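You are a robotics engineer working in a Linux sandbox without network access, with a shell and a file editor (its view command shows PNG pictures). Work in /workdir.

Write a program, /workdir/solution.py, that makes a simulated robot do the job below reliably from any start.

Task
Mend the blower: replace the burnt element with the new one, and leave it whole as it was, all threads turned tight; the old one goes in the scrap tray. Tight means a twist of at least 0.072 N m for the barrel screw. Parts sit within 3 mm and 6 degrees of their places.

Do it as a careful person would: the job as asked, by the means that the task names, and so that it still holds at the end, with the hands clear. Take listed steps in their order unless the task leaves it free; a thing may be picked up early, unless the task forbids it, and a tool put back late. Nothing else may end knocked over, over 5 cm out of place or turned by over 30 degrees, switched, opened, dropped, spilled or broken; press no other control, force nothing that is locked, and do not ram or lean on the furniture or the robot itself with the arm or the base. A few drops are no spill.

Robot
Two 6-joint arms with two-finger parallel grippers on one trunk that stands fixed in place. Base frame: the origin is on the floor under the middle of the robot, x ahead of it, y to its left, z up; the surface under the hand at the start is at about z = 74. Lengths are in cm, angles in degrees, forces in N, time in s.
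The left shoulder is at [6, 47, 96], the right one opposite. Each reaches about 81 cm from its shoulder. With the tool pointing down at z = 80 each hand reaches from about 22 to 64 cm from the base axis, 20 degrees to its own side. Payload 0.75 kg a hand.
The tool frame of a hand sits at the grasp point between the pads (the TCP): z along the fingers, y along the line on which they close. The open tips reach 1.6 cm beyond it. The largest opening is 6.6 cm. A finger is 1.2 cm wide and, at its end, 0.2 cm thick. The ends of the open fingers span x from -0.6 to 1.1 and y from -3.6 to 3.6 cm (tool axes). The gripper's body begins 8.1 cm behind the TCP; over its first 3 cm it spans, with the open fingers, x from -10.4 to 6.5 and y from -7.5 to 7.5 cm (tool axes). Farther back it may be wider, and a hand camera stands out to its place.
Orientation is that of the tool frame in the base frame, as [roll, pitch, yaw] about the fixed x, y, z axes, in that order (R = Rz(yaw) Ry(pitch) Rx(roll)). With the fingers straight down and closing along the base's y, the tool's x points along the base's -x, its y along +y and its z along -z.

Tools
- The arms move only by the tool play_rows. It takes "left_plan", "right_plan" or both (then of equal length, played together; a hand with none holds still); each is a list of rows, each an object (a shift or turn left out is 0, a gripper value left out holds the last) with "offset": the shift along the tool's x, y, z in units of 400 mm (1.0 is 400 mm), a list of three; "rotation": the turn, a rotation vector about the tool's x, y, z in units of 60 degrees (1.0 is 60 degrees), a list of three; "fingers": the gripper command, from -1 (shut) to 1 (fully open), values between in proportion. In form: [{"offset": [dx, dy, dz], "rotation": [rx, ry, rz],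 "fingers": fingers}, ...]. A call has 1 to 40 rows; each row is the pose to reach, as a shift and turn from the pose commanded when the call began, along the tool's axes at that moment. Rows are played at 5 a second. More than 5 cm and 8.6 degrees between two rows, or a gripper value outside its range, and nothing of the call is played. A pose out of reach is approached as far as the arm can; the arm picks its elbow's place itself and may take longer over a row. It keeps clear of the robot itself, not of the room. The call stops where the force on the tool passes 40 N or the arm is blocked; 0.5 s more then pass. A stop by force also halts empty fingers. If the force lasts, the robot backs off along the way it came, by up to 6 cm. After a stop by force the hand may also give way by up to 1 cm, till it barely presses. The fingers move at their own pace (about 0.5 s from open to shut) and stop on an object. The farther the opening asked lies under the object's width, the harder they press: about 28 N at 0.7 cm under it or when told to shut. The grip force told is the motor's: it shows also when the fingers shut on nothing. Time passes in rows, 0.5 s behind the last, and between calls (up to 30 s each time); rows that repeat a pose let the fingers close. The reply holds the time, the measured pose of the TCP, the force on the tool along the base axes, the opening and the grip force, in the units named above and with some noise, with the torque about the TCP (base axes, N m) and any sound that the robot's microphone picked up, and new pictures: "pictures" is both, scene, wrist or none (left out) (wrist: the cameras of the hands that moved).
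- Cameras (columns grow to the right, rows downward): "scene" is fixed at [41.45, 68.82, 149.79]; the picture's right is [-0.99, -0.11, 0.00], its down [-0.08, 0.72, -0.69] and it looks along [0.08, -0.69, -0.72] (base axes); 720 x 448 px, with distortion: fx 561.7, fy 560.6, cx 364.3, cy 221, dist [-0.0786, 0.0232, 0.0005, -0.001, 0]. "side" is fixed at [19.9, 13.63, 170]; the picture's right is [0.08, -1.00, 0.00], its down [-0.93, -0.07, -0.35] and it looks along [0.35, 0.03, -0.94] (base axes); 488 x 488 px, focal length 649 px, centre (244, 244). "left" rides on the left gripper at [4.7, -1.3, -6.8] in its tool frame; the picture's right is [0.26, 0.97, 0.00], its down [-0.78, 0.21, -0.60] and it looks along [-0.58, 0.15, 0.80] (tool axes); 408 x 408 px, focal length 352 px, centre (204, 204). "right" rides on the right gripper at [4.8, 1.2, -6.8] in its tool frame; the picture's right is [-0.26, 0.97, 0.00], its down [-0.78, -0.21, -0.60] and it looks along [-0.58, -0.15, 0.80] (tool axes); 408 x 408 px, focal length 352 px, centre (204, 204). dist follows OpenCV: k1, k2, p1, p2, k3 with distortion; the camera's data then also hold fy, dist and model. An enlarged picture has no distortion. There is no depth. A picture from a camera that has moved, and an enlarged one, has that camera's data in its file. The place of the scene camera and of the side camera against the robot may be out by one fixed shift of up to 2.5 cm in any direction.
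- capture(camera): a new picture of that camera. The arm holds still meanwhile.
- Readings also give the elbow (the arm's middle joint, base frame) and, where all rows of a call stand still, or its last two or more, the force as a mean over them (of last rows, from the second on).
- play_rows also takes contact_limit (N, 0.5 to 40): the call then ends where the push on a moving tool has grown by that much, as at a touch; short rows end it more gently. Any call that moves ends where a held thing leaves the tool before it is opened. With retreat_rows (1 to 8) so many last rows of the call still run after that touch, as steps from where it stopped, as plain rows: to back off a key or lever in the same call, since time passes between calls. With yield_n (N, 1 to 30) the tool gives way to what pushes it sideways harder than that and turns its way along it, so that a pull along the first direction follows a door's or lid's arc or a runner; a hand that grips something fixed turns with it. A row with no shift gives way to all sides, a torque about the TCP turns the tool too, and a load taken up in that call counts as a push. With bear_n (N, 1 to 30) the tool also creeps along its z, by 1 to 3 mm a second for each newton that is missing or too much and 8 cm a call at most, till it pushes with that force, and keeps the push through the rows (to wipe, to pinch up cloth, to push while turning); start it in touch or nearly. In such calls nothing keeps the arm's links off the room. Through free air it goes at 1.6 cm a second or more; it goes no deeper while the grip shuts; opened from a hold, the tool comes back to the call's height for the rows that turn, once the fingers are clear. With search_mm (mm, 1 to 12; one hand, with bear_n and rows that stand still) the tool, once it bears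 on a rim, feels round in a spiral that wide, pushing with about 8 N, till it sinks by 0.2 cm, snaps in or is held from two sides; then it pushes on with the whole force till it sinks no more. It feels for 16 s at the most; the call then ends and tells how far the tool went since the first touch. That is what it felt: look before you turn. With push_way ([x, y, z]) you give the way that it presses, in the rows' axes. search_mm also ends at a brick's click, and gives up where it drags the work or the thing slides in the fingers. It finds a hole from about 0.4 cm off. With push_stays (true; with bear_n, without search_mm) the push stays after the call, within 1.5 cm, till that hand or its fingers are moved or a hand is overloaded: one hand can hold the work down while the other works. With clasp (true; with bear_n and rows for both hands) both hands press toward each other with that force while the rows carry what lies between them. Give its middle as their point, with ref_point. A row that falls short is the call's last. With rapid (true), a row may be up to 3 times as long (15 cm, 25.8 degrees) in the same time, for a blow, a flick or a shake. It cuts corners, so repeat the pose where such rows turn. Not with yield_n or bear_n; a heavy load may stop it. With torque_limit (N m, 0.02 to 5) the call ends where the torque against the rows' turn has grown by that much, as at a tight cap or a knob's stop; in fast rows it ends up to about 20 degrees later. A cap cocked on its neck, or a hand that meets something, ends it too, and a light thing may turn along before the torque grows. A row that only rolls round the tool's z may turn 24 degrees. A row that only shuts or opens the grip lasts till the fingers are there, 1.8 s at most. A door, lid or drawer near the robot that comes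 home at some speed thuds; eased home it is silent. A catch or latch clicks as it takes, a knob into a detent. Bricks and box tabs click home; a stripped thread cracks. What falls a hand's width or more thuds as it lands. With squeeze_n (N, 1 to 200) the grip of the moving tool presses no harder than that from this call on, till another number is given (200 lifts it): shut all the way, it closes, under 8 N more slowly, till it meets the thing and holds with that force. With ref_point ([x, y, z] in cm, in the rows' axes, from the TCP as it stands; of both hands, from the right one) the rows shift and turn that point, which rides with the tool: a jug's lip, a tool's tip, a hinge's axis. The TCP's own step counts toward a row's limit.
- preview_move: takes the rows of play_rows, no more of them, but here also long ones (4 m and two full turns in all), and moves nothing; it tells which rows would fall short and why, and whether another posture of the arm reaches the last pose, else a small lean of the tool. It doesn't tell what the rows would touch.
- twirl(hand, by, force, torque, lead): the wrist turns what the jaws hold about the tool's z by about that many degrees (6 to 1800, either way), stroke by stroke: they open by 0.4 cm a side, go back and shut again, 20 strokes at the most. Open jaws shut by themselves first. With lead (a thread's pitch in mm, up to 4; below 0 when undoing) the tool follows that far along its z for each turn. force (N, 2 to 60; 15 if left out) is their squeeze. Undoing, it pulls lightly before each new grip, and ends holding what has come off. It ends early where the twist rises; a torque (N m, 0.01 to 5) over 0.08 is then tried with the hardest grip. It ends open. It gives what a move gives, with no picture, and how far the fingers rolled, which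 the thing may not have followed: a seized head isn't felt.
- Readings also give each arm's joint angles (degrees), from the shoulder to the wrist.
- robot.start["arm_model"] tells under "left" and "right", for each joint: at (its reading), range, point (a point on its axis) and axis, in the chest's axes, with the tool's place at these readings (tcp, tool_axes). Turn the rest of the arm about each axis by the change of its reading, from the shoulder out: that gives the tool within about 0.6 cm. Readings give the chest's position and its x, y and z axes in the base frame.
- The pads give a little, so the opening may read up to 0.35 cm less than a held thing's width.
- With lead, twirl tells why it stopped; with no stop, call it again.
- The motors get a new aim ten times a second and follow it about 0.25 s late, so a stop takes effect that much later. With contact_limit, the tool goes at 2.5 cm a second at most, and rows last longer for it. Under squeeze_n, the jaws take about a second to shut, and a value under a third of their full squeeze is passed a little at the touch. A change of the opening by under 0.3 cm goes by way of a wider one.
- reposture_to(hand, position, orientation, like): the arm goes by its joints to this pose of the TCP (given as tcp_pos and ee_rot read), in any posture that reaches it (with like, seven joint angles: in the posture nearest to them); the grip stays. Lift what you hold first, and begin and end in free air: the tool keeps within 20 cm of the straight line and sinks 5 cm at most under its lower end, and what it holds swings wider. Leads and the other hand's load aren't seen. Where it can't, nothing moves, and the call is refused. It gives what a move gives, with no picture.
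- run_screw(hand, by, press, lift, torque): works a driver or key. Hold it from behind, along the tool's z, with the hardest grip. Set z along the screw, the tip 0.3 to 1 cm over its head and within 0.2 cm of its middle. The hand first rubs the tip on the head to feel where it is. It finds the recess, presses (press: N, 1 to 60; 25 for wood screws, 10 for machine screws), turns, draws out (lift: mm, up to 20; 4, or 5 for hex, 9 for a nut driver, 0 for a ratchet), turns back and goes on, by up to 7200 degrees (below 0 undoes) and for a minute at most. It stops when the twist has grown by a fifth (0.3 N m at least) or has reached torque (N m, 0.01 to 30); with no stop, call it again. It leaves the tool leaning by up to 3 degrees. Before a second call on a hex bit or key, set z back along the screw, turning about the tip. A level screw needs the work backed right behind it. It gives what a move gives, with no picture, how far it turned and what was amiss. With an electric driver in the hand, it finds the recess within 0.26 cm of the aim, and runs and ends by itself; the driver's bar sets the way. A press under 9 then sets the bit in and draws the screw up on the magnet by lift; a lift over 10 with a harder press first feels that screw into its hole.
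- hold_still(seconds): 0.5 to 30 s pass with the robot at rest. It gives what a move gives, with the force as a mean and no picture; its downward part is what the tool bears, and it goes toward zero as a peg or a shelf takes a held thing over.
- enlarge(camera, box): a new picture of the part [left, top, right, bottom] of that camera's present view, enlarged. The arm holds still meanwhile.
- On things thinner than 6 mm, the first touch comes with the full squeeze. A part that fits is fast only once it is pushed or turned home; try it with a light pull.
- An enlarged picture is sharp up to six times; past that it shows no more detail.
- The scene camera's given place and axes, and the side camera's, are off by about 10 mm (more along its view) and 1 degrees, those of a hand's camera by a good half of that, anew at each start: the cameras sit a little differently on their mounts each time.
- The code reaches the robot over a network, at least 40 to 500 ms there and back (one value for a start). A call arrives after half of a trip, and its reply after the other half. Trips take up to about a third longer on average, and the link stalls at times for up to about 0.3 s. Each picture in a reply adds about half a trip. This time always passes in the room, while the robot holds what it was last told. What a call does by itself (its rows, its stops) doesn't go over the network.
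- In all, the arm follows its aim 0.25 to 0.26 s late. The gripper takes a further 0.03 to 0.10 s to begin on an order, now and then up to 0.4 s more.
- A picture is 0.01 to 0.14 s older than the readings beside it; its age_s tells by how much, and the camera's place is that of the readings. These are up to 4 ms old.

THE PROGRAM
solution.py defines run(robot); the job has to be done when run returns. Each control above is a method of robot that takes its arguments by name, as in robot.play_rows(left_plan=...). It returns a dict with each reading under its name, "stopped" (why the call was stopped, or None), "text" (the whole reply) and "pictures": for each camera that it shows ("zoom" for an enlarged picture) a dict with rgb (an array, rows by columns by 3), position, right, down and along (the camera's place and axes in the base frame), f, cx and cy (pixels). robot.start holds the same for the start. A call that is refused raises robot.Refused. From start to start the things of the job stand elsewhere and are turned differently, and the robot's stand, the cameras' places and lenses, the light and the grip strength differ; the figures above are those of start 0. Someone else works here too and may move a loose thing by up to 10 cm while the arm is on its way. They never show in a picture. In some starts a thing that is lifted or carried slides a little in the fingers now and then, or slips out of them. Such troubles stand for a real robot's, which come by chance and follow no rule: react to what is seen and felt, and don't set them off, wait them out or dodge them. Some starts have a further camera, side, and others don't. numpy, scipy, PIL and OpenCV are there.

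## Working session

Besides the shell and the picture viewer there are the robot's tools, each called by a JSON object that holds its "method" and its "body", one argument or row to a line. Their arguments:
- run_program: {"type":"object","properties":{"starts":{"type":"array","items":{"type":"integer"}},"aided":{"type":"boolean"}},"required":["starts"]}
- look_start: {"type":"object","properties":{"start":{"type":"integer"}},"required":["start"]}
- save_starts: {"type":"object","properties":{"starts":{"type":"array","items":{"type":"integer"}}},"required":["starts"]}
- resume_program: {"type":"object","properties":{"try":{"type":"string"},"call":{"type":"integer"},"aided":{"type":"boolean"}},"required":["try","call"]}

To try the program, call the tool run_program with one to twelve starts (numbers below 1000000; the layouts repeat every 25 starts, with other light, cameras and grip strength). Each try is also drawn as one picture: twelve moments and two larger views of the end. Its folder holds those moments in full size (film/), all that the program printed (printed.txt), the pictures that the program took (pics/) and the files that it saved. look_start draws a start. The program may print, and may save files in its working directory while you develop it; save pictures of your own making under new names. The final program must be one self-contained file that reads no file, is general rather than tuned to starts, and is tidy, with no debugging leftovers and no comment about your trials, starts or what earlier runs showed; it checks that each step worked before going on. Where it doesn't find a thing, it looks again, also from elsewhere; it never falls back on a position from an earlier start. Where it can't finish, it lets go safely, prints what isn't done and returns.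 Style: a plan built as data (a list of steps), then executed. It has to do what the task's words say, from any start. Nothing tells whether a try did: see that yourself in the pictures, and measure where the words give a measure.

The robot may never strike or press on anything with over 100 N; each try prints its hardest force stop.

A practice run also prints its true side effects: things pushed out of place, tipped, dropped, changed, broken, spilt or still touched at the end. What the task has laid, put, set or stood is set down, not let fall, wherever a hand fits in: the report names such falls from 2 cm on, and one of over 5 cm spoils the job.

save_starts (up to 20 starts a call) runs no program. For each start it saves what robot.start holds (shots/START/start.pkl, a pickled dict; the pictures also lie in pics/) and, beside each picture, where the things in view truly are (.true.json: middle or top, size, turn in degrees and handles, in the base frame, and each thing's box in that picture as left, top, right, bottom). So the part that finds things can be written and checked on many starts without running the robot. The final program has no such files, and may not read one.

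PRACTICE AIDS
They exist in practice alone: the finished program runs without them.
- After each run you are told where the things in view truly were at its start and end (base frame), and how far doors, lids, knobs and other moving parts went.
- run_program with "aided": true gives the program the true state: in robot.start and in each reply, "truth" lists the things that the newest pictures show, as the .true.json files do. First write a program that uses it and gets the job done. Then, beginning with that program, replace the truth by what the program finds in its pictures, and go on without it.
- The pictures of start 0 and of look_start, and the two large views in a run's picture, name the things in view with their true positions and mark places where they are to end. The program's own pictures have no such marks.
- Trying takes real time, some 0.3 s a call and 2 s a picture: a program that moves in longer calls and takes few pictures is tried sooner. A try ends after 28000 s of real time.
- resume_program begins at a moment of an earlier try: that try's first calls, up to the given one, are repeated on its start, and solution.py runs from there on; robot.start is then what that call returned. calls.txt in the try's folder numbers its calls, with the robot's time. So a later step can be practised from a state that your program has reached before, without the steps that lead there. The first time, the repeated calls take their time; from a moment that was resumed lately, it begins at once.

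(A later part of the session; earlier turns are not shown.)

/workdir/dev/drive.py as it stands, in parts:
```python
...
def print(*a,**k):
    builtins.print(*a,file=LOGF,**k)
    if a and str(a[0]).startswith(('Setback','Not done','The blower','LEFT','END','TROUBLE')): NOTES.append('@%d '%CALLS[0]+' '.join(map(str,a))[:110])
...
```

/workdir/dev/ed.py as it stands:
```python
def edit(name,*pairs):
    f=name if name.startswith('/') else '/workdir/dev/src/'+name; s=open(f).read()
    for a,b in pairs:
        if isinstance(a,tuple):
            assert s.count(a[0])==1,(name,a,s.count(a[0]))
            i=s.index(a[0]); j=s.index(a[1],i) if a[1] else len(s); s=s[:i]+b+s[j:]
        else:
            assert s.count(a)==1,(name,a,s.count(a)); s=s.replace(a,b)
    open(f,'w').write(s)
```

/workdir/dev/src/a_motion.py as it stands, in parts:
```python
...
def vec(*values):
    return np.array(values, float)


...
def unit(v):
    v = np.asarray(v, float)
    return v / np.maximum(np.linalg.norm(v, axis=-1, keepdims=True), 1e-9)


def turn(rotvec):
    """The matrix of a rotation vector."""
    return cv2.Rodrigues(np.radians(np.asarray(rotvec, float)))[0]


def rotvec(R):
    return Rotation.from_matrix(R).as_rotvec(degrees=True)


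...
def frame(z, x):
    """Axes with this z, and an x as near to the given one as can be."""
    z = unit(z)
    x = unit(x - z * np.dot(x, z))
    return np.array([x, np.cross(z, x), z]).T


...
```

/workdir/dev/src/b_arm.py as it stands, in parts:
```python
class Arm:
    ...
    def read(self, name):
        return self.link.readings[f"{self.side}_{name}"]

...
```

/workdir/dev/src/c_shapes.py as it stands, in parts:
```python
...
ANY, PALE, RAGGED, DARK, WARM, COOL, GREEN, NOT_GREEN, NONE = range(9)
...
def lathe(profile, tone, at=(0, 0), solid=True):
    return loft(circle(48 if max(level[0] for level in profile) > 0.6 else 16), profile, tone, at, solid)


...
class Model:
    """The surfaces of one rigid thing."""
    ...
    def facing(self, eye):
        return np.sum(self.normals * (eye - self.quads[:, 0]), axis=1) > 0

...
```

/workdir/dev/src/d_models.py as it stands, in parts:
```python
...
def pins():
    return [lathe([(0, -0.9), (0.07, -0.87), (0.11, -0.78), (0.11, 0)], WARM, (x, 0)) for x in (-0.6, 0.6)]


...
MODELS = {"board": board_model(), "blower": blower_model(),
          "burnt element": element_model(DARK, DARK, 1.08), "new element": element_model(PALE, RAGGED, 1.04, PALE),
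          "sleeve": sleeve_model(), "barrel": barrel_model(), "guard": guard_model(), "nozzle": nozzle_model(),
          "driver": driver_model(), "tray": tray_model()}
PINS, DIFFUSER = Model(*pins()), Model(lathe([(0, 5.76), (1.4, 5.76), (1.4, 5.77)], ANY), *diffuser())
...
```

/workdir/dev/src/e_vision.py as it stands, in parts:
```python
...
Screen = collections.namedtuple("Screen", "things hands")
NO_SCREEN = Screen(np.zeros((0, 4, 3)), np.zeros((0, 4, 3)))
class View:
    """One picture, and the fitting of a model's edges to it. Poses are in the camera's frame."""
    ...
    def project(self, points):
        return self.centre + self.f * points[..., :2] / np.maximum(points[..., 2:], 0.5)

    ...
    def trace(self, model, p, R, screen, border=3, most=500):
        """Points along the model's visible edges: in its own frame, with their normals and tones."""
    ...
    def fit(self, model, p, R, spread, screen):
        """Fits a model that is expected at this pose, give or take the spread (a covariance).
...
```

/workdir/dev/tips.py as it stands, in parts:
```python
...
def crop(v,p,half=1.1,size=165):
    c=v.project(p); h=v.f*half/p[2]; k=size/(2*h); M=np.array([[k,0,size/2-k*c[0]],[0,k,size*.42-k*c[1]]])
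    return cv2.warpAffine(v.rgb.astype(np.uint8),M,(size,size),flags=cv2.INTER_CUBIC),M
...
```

```bash
cd /workdir; cat > dev/t_pins.py <<'E'
exec(open('/workdir/dev/S.py').read())
import json
from PIL import Image
def load(run,n):
    j=json.load(open(f'/workdir/runs/{run}/pics/{n}.json')); j['rgb']=np.array(Image.open(f'/workdir/runs/{run}/pics/{n}.png').convert('RGB')); return j
model=MODELS['new element']
def scores(view,p,R,flips):
    out=[]
    for flip in flips:
        at,axes=p,R@flip
        body = model.quads[model.facing(-axes.T @ at) & (model.quads[..., 2].min(axis=1) >= 0)] @ axes.T + at
        st,_,found,count=view.fit(PINS,at,axes,np.diag(vec(.04,.04,.04,1,1,1)**2),Screen(body,NO_SCREEN.hands))
        out.append(found*count/(count+30))
    return np.array(out)
if __name__=='__main__':
  for n in ('735','816','898','966','1046'):
    pic=load('085_start224',n+'_zoom'); v=View(pic); W=v.size[0]
    d=v.f*1.155/(72/320*W); best=None
    ray=v.ray(vec(170,166)/320*W); p=ray*d/ray[2]
    side=unit(vec(.33,.94,0)-ray*(vec(.33,.94,0)@ray))
    for el in (20,28):
        R=frame(unit(side*np.cos(np.radians(el))+ray*np.sin(np.radians(el))),-ray)
        body=Model(lathe([(0, 0), (1.14, 0, PALE), (1.155, 0.03), (1.155, 0.83, PALE), (1.04, 0.84)],[ANY, ANY, PALE, PALE, PALE]),lathe([(1.04,.83),(1.04,4.59)],RAGGED))
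        st,cov,f,c=v.fit(body,p,R,np.diag(vec(.2,.2,.5,4,4,4)**2),NO_SCREEN)
        if best is None or f>best[0]: best=f,p+st[:3],turn(st[3:])@R
    f,p,R=best; R=frame(R[:,2],-unit(p))
    rolls=range(-40,41,4); s=scores(v,p,R,[turn(Z*r) for r in rolls])
    print(n,'W',W,'found %.2f'%f,p,R[:,2],' '.join('%d:%.2f'%x for x in zip(rolls,s)))
    out=[]
    for r0 in range(-30,31,5):
        R1=R@turn(Z*r0); eff=np.kron(np.eye(2),R1)*vec(0,0,0,0,0,8)
        st,cov,f,c=v.fit(model,p,R1,np.diag(vec(.04,.04,.06,.7,.7,.7)**2)+eff@eff.T,NO_SCREEN)
        out.append('%d>%.1f(%.2f)'%(r0,rotvec(R.T@turn(st[3:])@R1)[2],f))
    print('    ',' '.join(out))
E
python3 dev/t_pins.py
```

```text
735 W 408.0 found 0.95 [-0.58 -4.31 13.49] [0.25 0.78 0.58] -40:0.11 -36:0.12 -32:0.25 -28:0.24 -24:0.23 -20:0.24 -16:0.24 -12:0.21 -8:0.19 -4:0.42 0:0.41 4:0.16 8:0.41 12:0.46 16:0.49 20:0.48 24:0.49 28:0.41 32:0.41 36:0.22 40:0.23
     -30>-21.7(0.75) -25>-21.3(0.74) -20>-16.6(0.77) -15>-16.6(0.77) -10>-16.5(0.77) -5>0.4(0.78) 0>16.4(0.86) 5>16.5(0.85) 10>16.5(0.86) 15>16.5(0.85) 20>16.5(0.85) 25>24.2(0.84) 30>24.2(0.85)
816 W 408.0 found 0.96 [-0.66 -3.77 13.75] [0.26 0.78 0.58] -40:0.13 -36:0.13 -32:0.21 -28:0.24 -24:0.22 -20:0.21 -16:0.22 -12:0.26 -8:0.17 -4:0.37 0:0.37 4:0.26 8:0.38 12:0.42 16:0.46 20:0.45 24:0.46 28:0.44 32:0.38 36:0.24 40:0.24
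     -30>-22.4(0.74) -25>-22.0(0.75) -20>-17.2(0.76) -15>-17.2(0.76) -10>-17.2(0.76) -5>0.5(0.78) 0>5.9(0.76) 5>17.1(0.84) 10>17.1(0.84) 15>17.1(0.84) 20>25.0(0.85) 25>25.0(0.85) 30>25.0(0.85)
898 W 408.0 found 0.94 [-0.59 -3.64 14.22] [0.26 0.78 0.57] -40:0.12 -36:0.12 -32:0.21 -28:0.23 -24:0.23 -20:0.21 -16:0.20 -12:0.16 -8:0.19 -4:0.37 0:0.35 4:0.37 8:0.39 12:0.42 16:0.45 20:0.45 24:0.45 28:0.45 32:0.37 36:0.25 40:0.24
     -30>-21.3(0.74) -25>-21.1(0.74) -20>-16.4(0.76) -15>-16.4(0.76) -10>-16.3(0.76) -5>0.5(0.77) 0>16.3(0.85) 5>16.3(0.84) 10>16.3(0.84) 15>16.3(0.84) 20>24.0(0.84) 25>24.1(0.84) 30>24.1(0.84)
966 W 408.0 found 0.97 [-0.8  -3.87 13.97] [0.26 0.78 0.57] -40:0.12 -36:0.12 -32:0.22 -28:0.24 -24:0.23 -20:0.22 -16:0.22 -12:0.25 -8:0.17 -4:0.36 0:0.36 4:0.26 8:0.41 12:0.44 16:0.44 20:0.45 24:0.45 28:0.43 32:0.39 36:0.37 40:0.24
     -30>-27.9(0.73) -25>-21.8(0.75) -20>-16.9(0.77) -15>-16.9(0.78) -10>-16.8(0.78) -5>0.6(0.78) 0>7.7(0.74) 5>16.8(0.86) 10>16.8(0.86) 15>16.8(0.86) 20>24.4(0.86) 25>24.4(0.86) 30>24.5(0.86)
1046 W 408.0 found 0.95 [-0.81 -3.76 14.07] [0.27 0.78 0.57] -40:0.11 -36:0.21 -32:0.22 -28:0.22 -24:0.22 -20:0.22 -16:0.22 -12:0.11 -8:0.18 -4:0.37 0:0.35 4:0.25 8:0.40 12:0.41 16:0.42 20:0.41 24:0.42 28:0.41 32:0.38 36:0.37 40:0.22
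     -30>-22.1(0.75) -25>-21.9(0.75) -20>-17.2(0.77) -15>-17.2(0.77) -10>-17.1(0.77) -5>0.1(0.76) 0>16.9(0.85) 5>17.0(0.85) 10>17.0(0.85) 15>17.0(0.85) 20>24.7(0.85) 25>24.8(0.85) 30>24.8(0.85)
```

```bash
cd /workdir; cat > dev/t_pins2.py <<'E'
__name__='x'
exec(open('/workdir/dev/t_pins.py').read())
from PIL import ImageDraw
pic=load('085_start224','816_zoom'); v=View(pic); W=v.size[0]
d=v.f*1.155/(72/320*W); ray=v.ray(vec(170,166)/320*W); p=ray*d/ray[2]
side=unit(vec(.33,.94,0)-ray*(vec(.33,.94,0)@ray))
R=frame(unit(side*np.cos(np.radians(20))+ray*np.sin(np.radians(20))),-ray)
body=Model(lathe([(0, 0), (1.14, 0, PALE), (1.155, 0.03), (1.155, 0.83, PALE), (1.04, 0.84)],[ANY, ANY, PALE, PALE, PALE]),lathe([(1.04,.83),(1.04,4.59)],RAGGED))
st,cov,f,c=v.fit(body,p,R,np.diag(vec(.2,.2,.5,4,4,4)**2),NO_SCREEN); p,R=p+st[:3],turn(st[3:])@R; R=frame(R[:,2],-unit(p))
out=Image.new('RGB',(1600,800))
for k,r0 in enumerate((12,26)):
    R1=R@turn(Z*r0); eff=np.kron(np.eye(2),R1)*vec(0,0,0,0,0,8)
    st,cov,f,c=v.fit(model,p,R1,np.diag(vec(.04,.04,.06,.7,.7,.7)**2)+eff@eff.T,NO_SCREEN)
    a,A=p+st[:3],turn(st[3:])@R1; print(st,f,rotvec(R.T@A))
    loc,nn,t=v.trace(model,a,A,NO_SCREEN); px=v.project(loc@A.T+a)
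    im=Image.fromarray(pic['rgb']).crop((120,100,320,300)).resize((800,800),Image.BICUBIC); dr=ImageDraw.Draw(im)
    for x,y in (px+.5-(120,100))*4: dr.ellipse((x-2,y-2,x+2,y+2),fill=(255,0,0))
    out.paste(im,(800*k,0))
out.save('/workdir/pics/a.png')
E
python3 dev/t_pins2.py
```

```text
[ 0.   -0.    0.    1.33  3.96  2.93] 0.8383561643835616 [-0.    0.01 17.1 ]
[-0.   -0.    0.   -0.25 -0.77 -0.64] 0.852054794520548 [ 0.06 -0.02 24.97]
```

View /workdir/pics/a.png

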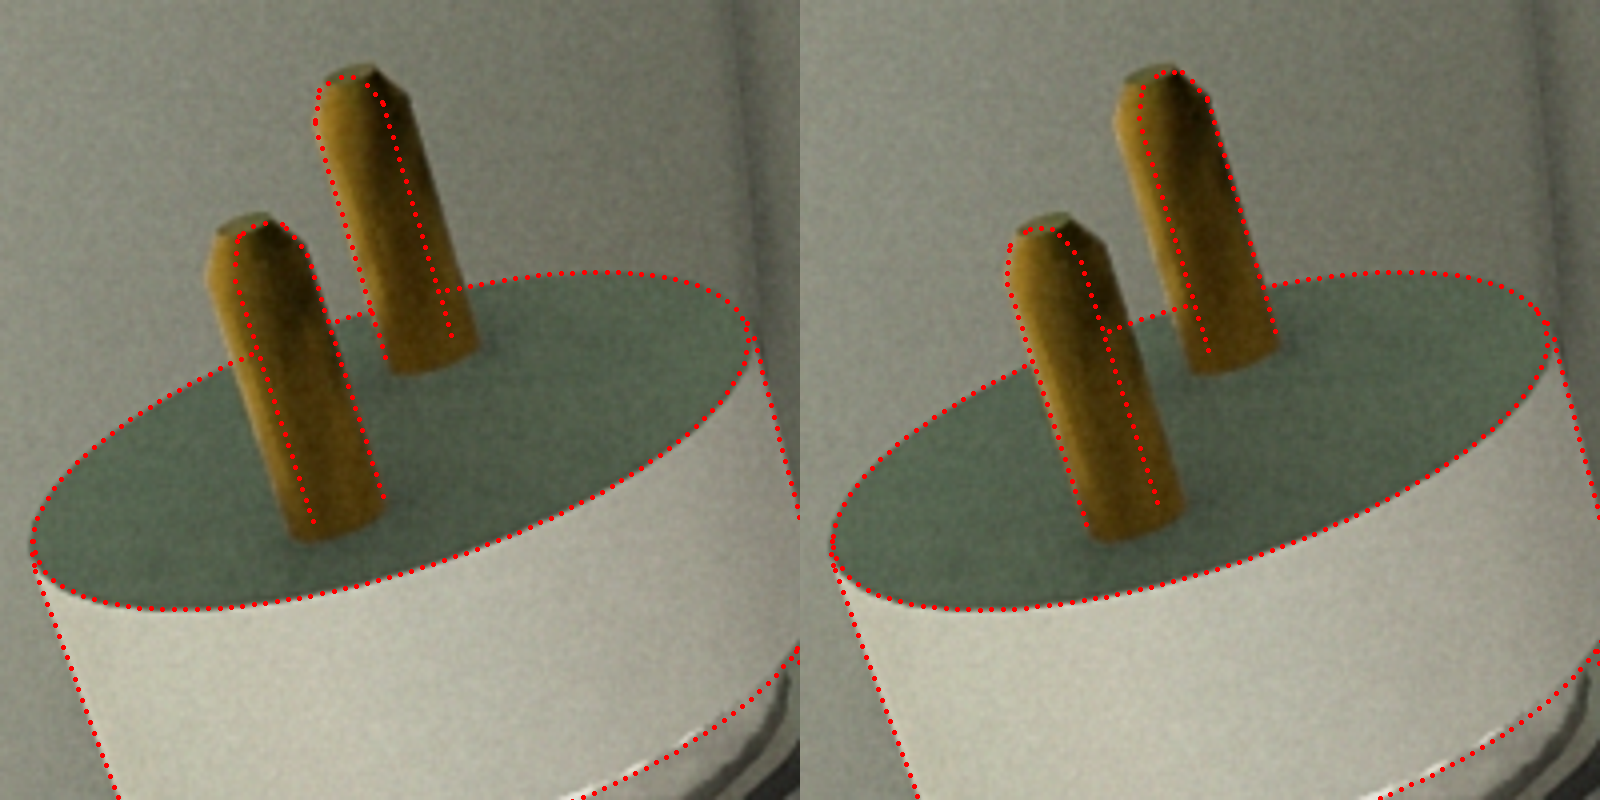

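```bash
cd /workdir; cp -r dev/src dev/src_bak10; python3 - <<'E'
exec(open('/workdir/dev/ed.py').read())
edit('d_models.py',("[(0, -0.9), (0.07, -0.87), (0.11, -0.78), (0.11, 0)]","[(0, -0.9), (0.08, -0.9), (0.15, -0.78), (0.15, 0)]"))
E
python3 dev/t_pins.py; python3 dev/t_pins2.py; cat dev/drive.py; cat dev/dbg.py | head -120
```

```text
735 W 408.0 found 0.95 [-0.58 -4.31 13.49] [0.25 0.78 0.58] -40:0.22 -36:0.31 -32:0.35 -28:0.29 -24:0.34 -20:0.43 -16:0.35 -12:0.26 -8:0.27 -4:0.21 0:0.47 4:0.63 8:0.63 12:0.59 16:0.82 20:0.82 24:0.81 28:0.47 32:0.56 36:0.56 40:0.41
     -30>-20.9(0.81) -25>-20.9(0.81) -20>-20.8(0.81) -15>-20.7(0.81) -10>-20.7(0.81) -5>-20.6(0.80) 0>20.3(0.99) 5>20.3(1.00) 10>20.3(0.99) 15>20.4(0.99) 20>20.4(0.99) 25>20.4(0.99) 30>20.4(0.99)
816 W 408.0 found 0.96 [-0.66 -3.77 13.75] [0.26 0.78 0.58] -40:0.19 -36:0.32 -32:0.30 -28:0.22 -24:0.32 -20:0.37 -16:0.23 -12:0.30 -8:0.29 -4:0.22 0:0.47 4:0.33 8:0.62 12:0.56 16:0.80 20:0.80 24:0.81 28:0.46 32:0.54 36:0.55 40:0.42
     -30>-21.6(0.80) -25>-21.4(0.79) -20>-21.3(0.79) -15>-21.3(0.79) -10>-21.2(0.79) -5>-21.2(0.78) 0>21.0(0.99) 5>21.0(0.99) 10>21.0(0.99) 15>21.0(0.99) 20>21.0(0.99) 25>21.0(0.99) 30>21.0(0.99)
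898 W 408.0 found 0.94 [-0.59 -3.64 14.22] [0.26 0.78 0.57] -40:0.17 -36:0.25 -32:0.31 -28:0.21 -24:0.27 -20:0.32 -16:0.22 -12:0.26 -8:0.23 -4:0.45 0:0.45 4:0.60 8:0.60 12:0.54 16:0.81 20:0.81 24:0.80 28:0.45 32:0.53 36:0.53 40:0.41
     -30>-20.7(0.80) -25>-20.6(0.80) -20>-20.5(0.79) -15>-20.4(0.79) -10>-20.4(0.78) -5>-2.6(0.73) 0>20.1(0.99) 5>20.1(0.99) 10>20.1(0.99) 15>20.1(0.99) 20>20.2(0.99) 25>20.2(0.99) 30>20.2(0.99)
966 W 408.0 found 0.97 [-0.8  -3.87 13.97] [0.26 0.78 0.57] -40:0.21 -36:0.29 -32:0.27 -28:0.22 -24:0.31 -20:0.32 -16:0.31 -12:0.26 -8:0.23 -4:0.21 0:0.42 4:0.60 8:0.60 12:0.54 16:0.80 20:0.80 24:0.80 28:0.46 32:0.56 36:0.55 40:0.40
     -30>-21.2(0.81) -25>-21.2(0.81) -20>-21.1(0.81) -15>-21.0(0.81) -10>-21.0(0.81) -5>-2.5(0.73) 0>-2.4(0.73) 5>20.5(1.00) 10>20.6(1.00) 15>20.6(1.00) 20>20.6(1.00) 25>20.6(1.00) 30>20.6(1.00)
1046 W 408.0 found 0.95 [-0.81 -3.76 14.07] [0.27 0.78 0.57] -40:0.21 -36:0.28 -32:0.32 -28:0.23 -24:0.31 -20:0.40 -16:0.31 -12:0.28 -8:0.29 -4:0.20 0:0.46 4:0.47 8:0.63 12:0.63 16:0.82 20:0.82 24:0.82 28:0.44 32:0.56 36:0.56 40:0.41
     -30>-21.5(0.80) -25>-21.4(0.80) -20>-21.4(0.80) -15>-21.3(0.80) -10>-21.2(0.81) -5>-1.8(0.75) 0>20.8(1.00) 5>20.8(1.00) 10>20.8(1.00) 15>20.8(1.00) 20>20.8(1.00) 25>20.8(1.00) 30>20.9(1.00)
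[ 0.    0.   -0.    2.34  6.98  5.18] 0.9917127071823204 [-0.01  0.01 21.  ]
[ 0.    0.   -0.   -1.31 -3.86 -2.85] 0.9917127071823204 [-0.01  0.01 21.03]
CFG=json.load(open('/workdir/dev/cfg.json'))
globals().update(CFG.get('set',{}))
class Done(Exception): pass
import builtins
LOGF=open('log.txt','w',buffering=1); NOTES=[]
def print(*a,**k):
    builtins.print(*a,file=LOGF,**k)
    if a and str(a[0]).startswith(('Setback','Not done','The blower','LEFT','END','TROUBLE')): NOTES.append('@%d '%CALLS[0]+' '.join(map(str,a))[:110])
_attempt=Job.attempt; NEXT=[0]; T0=time.time()
def attempt(self,action,*args):
    step=(action,*args); k=NEXT[0]; own=k<len(PLAN) and PLAN[k]==step
    if own and k>=CFG.get('end',99) or time.time()-T0>CFG.get('cap',3300): raise Done
    print('STEP',k if own else '-',action,*args,'call',CALLS[0],'t',self.link.readings['time'],'real',round(time.time()-T0),flush=True)
    r=_attempt(self,action,*args)
    if r is None and own: NEXT[0]+=1
    dump(self,'c%d.pkl'%CALLS[0],step=NEXT[0],trouble=r is not None)
    open('states.txt','a').write('%s %s c%d.pkl\n'%(self.link.readings['time'],','.join(map(str,self.link.readings['left_tcp_pos'])),CALLS[0]))
    if r is not None:
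        import traceback; print('   at',' > '.join('%s:%d'%(f.name,f.lineno) for f in traceback.extract_tb(r.__traceback__)[1:] if f.name!='g'),'call',CALLS[0])
    elif TRUTH and args and args[0] in TN: compare(self,'blower',args[0])
    if r is not None and CFG.get('halt'): print('TROUBLE',r); raise Done
    return r
Job.attempt=attempt
_run=run
def run(robot):
    VERB[0]=CFG.get('verb',1); print('wall',time.strftime('%H:%M:%S')); job=None
    try:
        if robot.start['time']==0 and CFG.get('exp0'):
            exec(open('/workdir/dev/'+CFG['exp0']).read(),globals()); return experiment(Job(robot))
        if robot.start['time']==0: return _run(robot)
        if 'state' in CFG: name=glob.glob('/workdir/runs/'+CFG['state'])[0]
        else:
            key='%s %s '%(robot.start['time'],','.join(map(str,robot.start['left_tcp_pos'])))
            name=[os.path.dirname(f)+'/'+l.split()[2] for f in sorted(glob.glob('/workdir/runs/*/states.txt')) for l in open(f) if l.startswith(key)][-1]
        S=pickle.load(open(name,'rb')); job=restore(Job,robot,name); NEXT[0]=CFG.get('step',S.get('step')); print('resumed',name)
        if CFG.get('exp'):
            exec(open('/workdir/dev/'+CFG['exp']).read(),globals()); return experiment(job)
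        if S.get('trouble'): job.attempt('recover')
        print('LEFT',list(execute(job,PLAN[NEXT[0]:])))
    except Done: pass
    finally:
        savelog(); print('END call',CALLS[0],'real',round(time.time()-T0),'wall',time.strftime('%H:%M:%S'),'cpu',round(time.process_time()),'cwd',os.getcwd(),'MB',__import__('resource').getrusage(0).ru_maxrss//1024,{k:np.round(v).tolist() for k,v in SPENT.items()}); builtins.print('\n'.join(NOTES if len(NOTES)<9 else NOTES[:4]+['...']+NOTES[-4:]))
# development hooks: logging of observations, truth comparison, state pickles
import json,os
NPIC=[0]; SPENT={}; LOG=[]; CALLS=[0]; VERB=[1]; TRUTH={}; PLAYS=[]; SCREWS=[]
_call=Link.call
def call(self,name,**kw):
    t0=time.time(); s0=self.readings['time']; r=_call(self,name,**kw); CALLS[0]+=1; NPIC[0]+=name in('capture','enlarge'); e=SPENT.setdefault(name,[0,0,0]); e[0]+=1; e[1]+=time.time()-t0; e[2]+=self.readings['time']-s0
    for t in r.get('truth',[]):
        if 'centre' in t: TRUTH[t['name']]=dict(t,call=CALLS[0])
    s=[(t['centre'],t['yaw'],t['tilt']) for t in r.get('truth',[]) if 'barrel screw' in t['name'] and 'centre' in t]
    if s: SCREWS[:]=s
    if r.get('stopped') and VERB[0]: print('      ! call',CALLS[0],r['stopped'][:90])
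    h=[l for l in r.get('text','').split('\n') if 'heard' in l]
    if h and VERB[0]: print('      ~ call',CALLS[0],h)
    return r
Link.call=call
def _all(w,arm):
    LOG[-1]['all']={t.name:w.seen_from(arm,t) for t in w.things.values() if t.p is not None}
    LOG[-1]['sketch']=[t.name for t in w.things.values() if t.model is not MODELS[t.name]]
    LOG[-1]['hands']=[(h.gap,*w.seen_from(arm,h)) for h in w.arms]
_match=World.match
def match(self,arm,view,item):
    p0,R0=self.seen_from(arm,item)
    f,lesson=_match(self,arm,view,item); p,R=lesson[:2]
    name=item.side+' hand' if isinstance(item,Arm) else item.name
    if not getattr(view,'logged',0):
        view.logged=1; LOG.append(dict(view=dict(k=NPIC[0],f=view.f,cx=view.centre[0]+.5,cy=view.centre[1]+.5),call=CALLS[0],arm=arm.side,gap=arm.gap,items=[])); _all(self,arm)
    LOG[-1]['items'].append((name,p0,R0,p,R,f))
    if name not in LOG[-1]['all']: _all(self,arm)
    if VERB[0]>1: print('      obs',CALLS[0],arm.side[0],name,'%.2f'%f,'d',R.T@(p-p0),R.T@rotvec(R@R0.T))
    return f,lesson
World.match=match
_learn=World.learn
def learn(self,viewer,*a):
    _learn(self,viewer,*a)
    if isinstance(viewer,Arm): _all(self,viewer)
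World.learn=learn
_play=Arm.play
def play(self,path,free=True):
    q0,s0=self.q,self.play_state.copy(); boost=1; r=_play(self,path,free); PLAYS.append((CALLS[0],self.side,q0,s0,path[-1],len(path),free,boost,self.q,self.play_state.copy()))
    if not r: print('      STALL',CALLS[0],self.side,self.q,[l for l in self.link.readings['text'].split('\n') if not l.startswith(('time:','left','right','chest'))])
    return r
Arm.play=play
def savelog(name='log.pkl'):
    for e in LOG: e['view'].update(back=e['view']['k']-NPIC[0]-1,dir=os.getcwd())
    pickle.dump(LOG,open(name,'wb')); pickle.dump(PLAYS,open('plays.pkl','wb'))
def dump(job,name,**more):
    w=job.world; w.catch_up(); ref=lambda x:None if x is None else ('arm',x.side) if isinstance(x,Arm) else ('thing',x.name)
    S=dict(more,time=job.link.readings['time'],tcp=job.link.readings['left_tcp_pos'],calls=CALLS[0],spread=w.spread,arms={a.side:(a.errors,a.play_state,w.joints[a],w.mounts[a]) for a in w.arms},
       things={t.name:(ref(t.parent),t.p,t.R) for t in w.things.values()},model=job.link.robot.start['arm_model'],sketch=[t.name for t in w.things.values() if t.model is not MODELS[t.name]],
       notes={k:v for k,v in vars(job).items() if isinstance(v,(dict,list,float,int,np.ndarray))})
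    pickle.dump(S,open(name,'wb'))
def restore(cls,robot,name):
    S=pickle.load(open(name,'rb')); robot.start['arm_model']=S['model']; robot.start['pictures']=START['pictures']
    job=cls(robot); w=job.world; CALLS[0]=S['calls']; w.spread=S['spread']
    for a in w.arms: a.errors,a.play_state,w.joints[a],w.mounts[a]=S['arms'][a.side]
    for n,(par,p,R) in S['things'].items():
        t=w[n]; t.p,t.R=p,R; t.parent=None if par is None else w[par[1]] if par[0]=='thing' else getattr(w,par[1])
    for n in S.get('sketch',[]): w[n].model=SKETCHES[n]
    n=S['notes']; job.look_first.update(n.pop('last_seen',None) or n.pop('look_first')); vars(job).update(n); return job
TN={'new element':('new element',vec(0,0,2.15)),'burnt element':('burnt element',vec(0,0,2.15)),'tray':('scrap tray',vec(0,0,1.4)),'driver':('cross screwdriver',vec(0,0,10.2)),
    'nozzle':('nozzle',vec(0,0,2.2)),'guard':('heat guard',vec(0,0,2.9)),'barrel':('steel barrel',vec(0,0,3.75)),'sleeve':('sleeve',vec(0,0,2.9)),'blower':('hand blower',vec(3.75,0,-4.55))}
def compare(job,*names):
    w=job.world; out=[]
    for n in names:
        T=[t for k,t in TRUTH.items() if TN[n][0] in k and ('hand blower'!=TN[n][0] or 'board' not in k)]
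        if w[n].p is None or not T: out.append(n+' ?'); continue
        t=T[0]; p,R=w.relative(w[n],None)
        out.append('%s err%s tilt %.1f/%s yaw %.0f/%s%s'%(n,p+R@TN[n][1]-t['centre'],angle_between(R[:,2],Z),t['tilt'],bearing(R[:,0]) if R[2,2]>.7 else bearing(R[:,2]),t['yaw'],'' if t['call']==CALLS[0] else ' (old %d)'%(CALLS[0]-t['call'])))
    print('   =',CALLS[0],'; '.join(out))
_shut=Hands.shut
def shut(self,arm,thing):
    p,R=self.world.relative(thing,arm); sf=arm.set_fingers; gaps=[]
    arm.set_fingers=lambda *a,**k:(sf(*a,**k),gaps.append(arm.gap))[0]
    try: _shut(self,arm,thing)
    finally:
        del arm.set_fingers
        h=-p@R[:,2]
        if VERB[0]: print('   shut',CALLS[0],arm.side,thing.name,'gap',gaps[:1],'h %.2f'%h,'off',p+R[:,2]*h,'axis',R[:,2])
Hands.shut=shut

def _tr(name,part='centre'): return [t[part] for k,t in TRUTH.items() if name in k]
_stroke=Job.stroke
def stroke(self,screw,way):
    c=CALLS[0]; r=_stroke(self,screw,way)
    if VERB[0]: print('   stroke',CALLS[0],'n',CALLS[0]-c,screw,way,r,'M',self.left.read('moment')[2],'q7',round(self.left.q[5]),'pre',self.world.relative(self.world['driver'],self.blower)[0]-SCREW_HOLES[screw],end=' ')
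    return r
Job.stroke=stroke
_touch=World.touch
def touch(self,thing,base,place,within):
    p=self.relative(thing,base)[0]-place; t0=thing.p; _touch(self,thing,base,place,within)
    if VERB[0]: print('TOUCH' if within[0]>1 else 'sat',p,'tip',thing.p,'d',thing.p-t0,end='\n' if within[0]>1 else ' ')
World.touch=touch
_lift=Job.lift_bit
def lift_bit(self,screw):
    if VERB[0]: print('at',self.world.relative(self.world['driver'],self.blower)[0]-SCREW_HOLES[screw],'fit',' '.join('%s%.0f'%(i[0][:3],100*i[5]) for i in LOG[-1]['items']),[s[0][2] for s in SCREWS])
    _lift(self,screw)
Job.lift_bit=lift_bit
_sight=Job.sight_tip
def sight_tip(self):
    d=self.world['driver']; p0=d.p; _sight(self)
    if VERB[0]: print('   sight',CALLS[0],d.p,'d',d.p-p0,'roll %.0f'%bearing(d.R[:,0]),'gap',self.left.gap,'fit',[round(i[5],2) for e in LOG[-2:] for i in e['items']])
Job.sight_tip=sight_tip
_gauge=Job.gauge
def gauge(self,thing,*a):
    h=_gauge(self,thing,*a); p,R=self.world.relative(thing,self.blower)
    if VERB[0]: print('   gauge',CALLS[0],thing.name,p,rotvec(R),'fit',' '.join('%s%.0f'%(i[0][:3],100*i[5]) for i in LOG[-1]['items'] if i[5] is not None),'F',self.left.read('wrist_force'))
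    return h
Job.gauge=gauge
_pins=Job.sight_pins
def sight_pins(self,thing):
    r0=bearing(thing.R[:,0]); ps=World.pin_scores; sc=[]
    World.pin_scores=lambda *a:(sc.append(ps(*a)),sc[-1])[1]
    try: _pins(self,thing)
    finally: World.pin_scores=ps; print('   pins',CALLS[0],'roll %.1f -> %.1f'%(r0,bearing(thing.R[:,0])),sc,[round(i[5],2) for e in LOG[-2:] for i in e['items']])
Job.sight_pins=sight_pins
_heads=Job.screw_heads; HANG=[]
def screw_heads(self,risen,half,roll=0):
    h=_heads(self,risen,half,roll)
    if risen: print('   heads',CALLS[0],[round(float(cv2.matchTemplate(a,b,cv2.TM_CCOEFF_NORMED).max()),2) for a,b in zip(h,HANG)],SCREWS)
    elif roll==0: HANG[:]=h
```

View /workdir/pics/a.png

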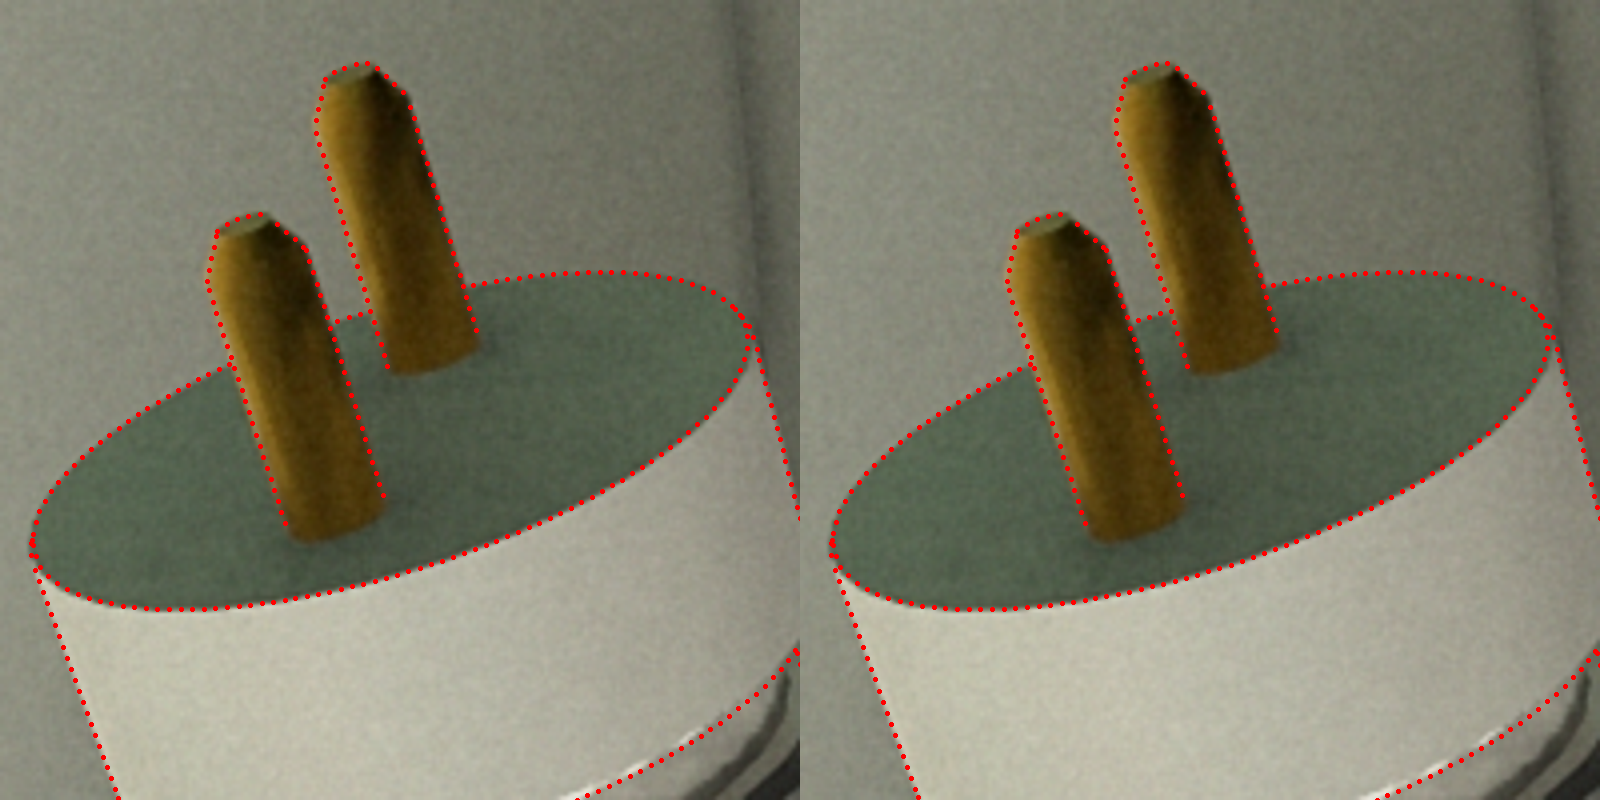

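```bash
cd /workdir; for d in runs/07[5-9]_* runs/08[015]_*; do f=$d/log.txt; [ -f $f ] || f=$d/printed.txt; s=$(grep -E "^Setback.*(left the tool|left the jaws|slid out)" $f | sed -E "s/Setback in '([^']*)'.*/\1/" | uniq -c | awk '{$1=$1};1' | tr '\n' ';'); e=$(grep -E "^(The blower is|Not done)" $f | cut -c1-30); [ -n "$s" ] && echo "$d $s -> $e"; done; ls -d runs/07[5-9]_* runs/08[015]_* | wc -l; cat dev/t_slips.py | head -30; sed -n 1,60p dev/fake.py
```

```text
runs/075_start77 1 put on barrel; -> 
runs/075_start86 1 tighten 0; -> The blower is mended.
runs/079_start119 1 put back driver; -> The blower is mended.
runs/079_start124 1 undo 0; -> The blower is mended.
runs/081_start163 1 tighten 0; -> The blower is mended.
runs/085_start203 1 take off guard; -> Not done: take off guard; undo
runs/085_start204 1 put on guard; -> The blower is mended.
runs/085_start206 1 undo 0; -> The blower is mended.
runs/085_start208 7 take off barrel; -> Not done: take off barrel; tak
runs/085_start211 1 put on new element; -> The blower is mended.
63
# slides of held things between pictures
import sys,glob,pickle,numpy as np,re
from scipy.spatial.transform import Rotation
for run in sorted(glob.glob('/workdir/runs/'+sys.argv[1])):
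    try: L=pickle.load(open(run+'/log.pkl','rb'))
    except Exception: continue
    txt=open(run+'/log.txt').read(); out=[]
    shuts=[(int(m[1]),m[2],m[3]) for m in re.finditer(r'shut (\d+) (left|right) (.*?) gap',txt)]
    for e in L:
        s=[x for x in shuts if x[0]<=e['call']]
        if not s or s[-1][1]!=e['arm']: continue
        name=s[-1][2]; it=[i for i in e['items'] if i[0]==name]
        if not it or e['gap']>{'guard':4.6,'nozzle':3.5,'barrel':3.5,'sleeve':3}.get(name,2.75): continue
        p0,R0=it[0][1:3]; p,R=e['all'][name]; d=R0.T@(p-p0); r=np.degrees(Rotation.from_matrix(R0.T@R).as_rotvec())
        if abs(d[2])>.35 or np.hypot(*r[:2])>5 or len(it)>12: out.append('%d(+%d) %s %s dz%.1f tilt%.0f n%d'%(e['call'],e['call']-s[-1][0],e['arm'][0],name,d[2],np.hypot(*r[:2]),len(it)))
    out+=['%s LEFT'%m[1] for m in re.finditer(r'call (\d+) stopped.*held thing left',txt)]
    out+=['JAWS '+m[1] for m in re.finditer(r'the (\w+( element)?) has left the jaws',txt)]
    print(run[14:],'; '.join(out))
# offline stand-in: restores a dumped state, moves kinematically (for geometry checks only)
exec(open('/workdir/dev/S.py').read()); exec(open('/workdir/dev/dbg.py').read())
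import copy
class Fake:
    def __init__(self): self.start=copy.deepcopy(START)
def setq(job,arm,q,gap=None):
    r=job.link.readings; p,R=arm.chain.forward(q); j=np.zeros(7); j[Chain.JOINTS]=q
    r[arm.side+'_joint angles']=list(j); r[arm.side+'_tcp_pos']=list(p); r[arm.side+'_ee_rot']=list(Rotation.from_matrix(R).as_euler('xyz',degrees=True))
    if gap is not None: r[arm.side+'_finger_gap']=gap
def fake(name):
    job=restore(Job,Fake(),glob.glob('/workdir/runs/'+name)[0]); job.link.readings=dict(job.link.readings)
    for a in job.world.arms:
        h=job.held_by(a); setq(job,a,job.world.joints[a],HOLDS[h.name].width if h else 6.6)
        a.play=lambda path,a=a,**k:(setq(job,a,path[-1]),True)[1]
    return job
```

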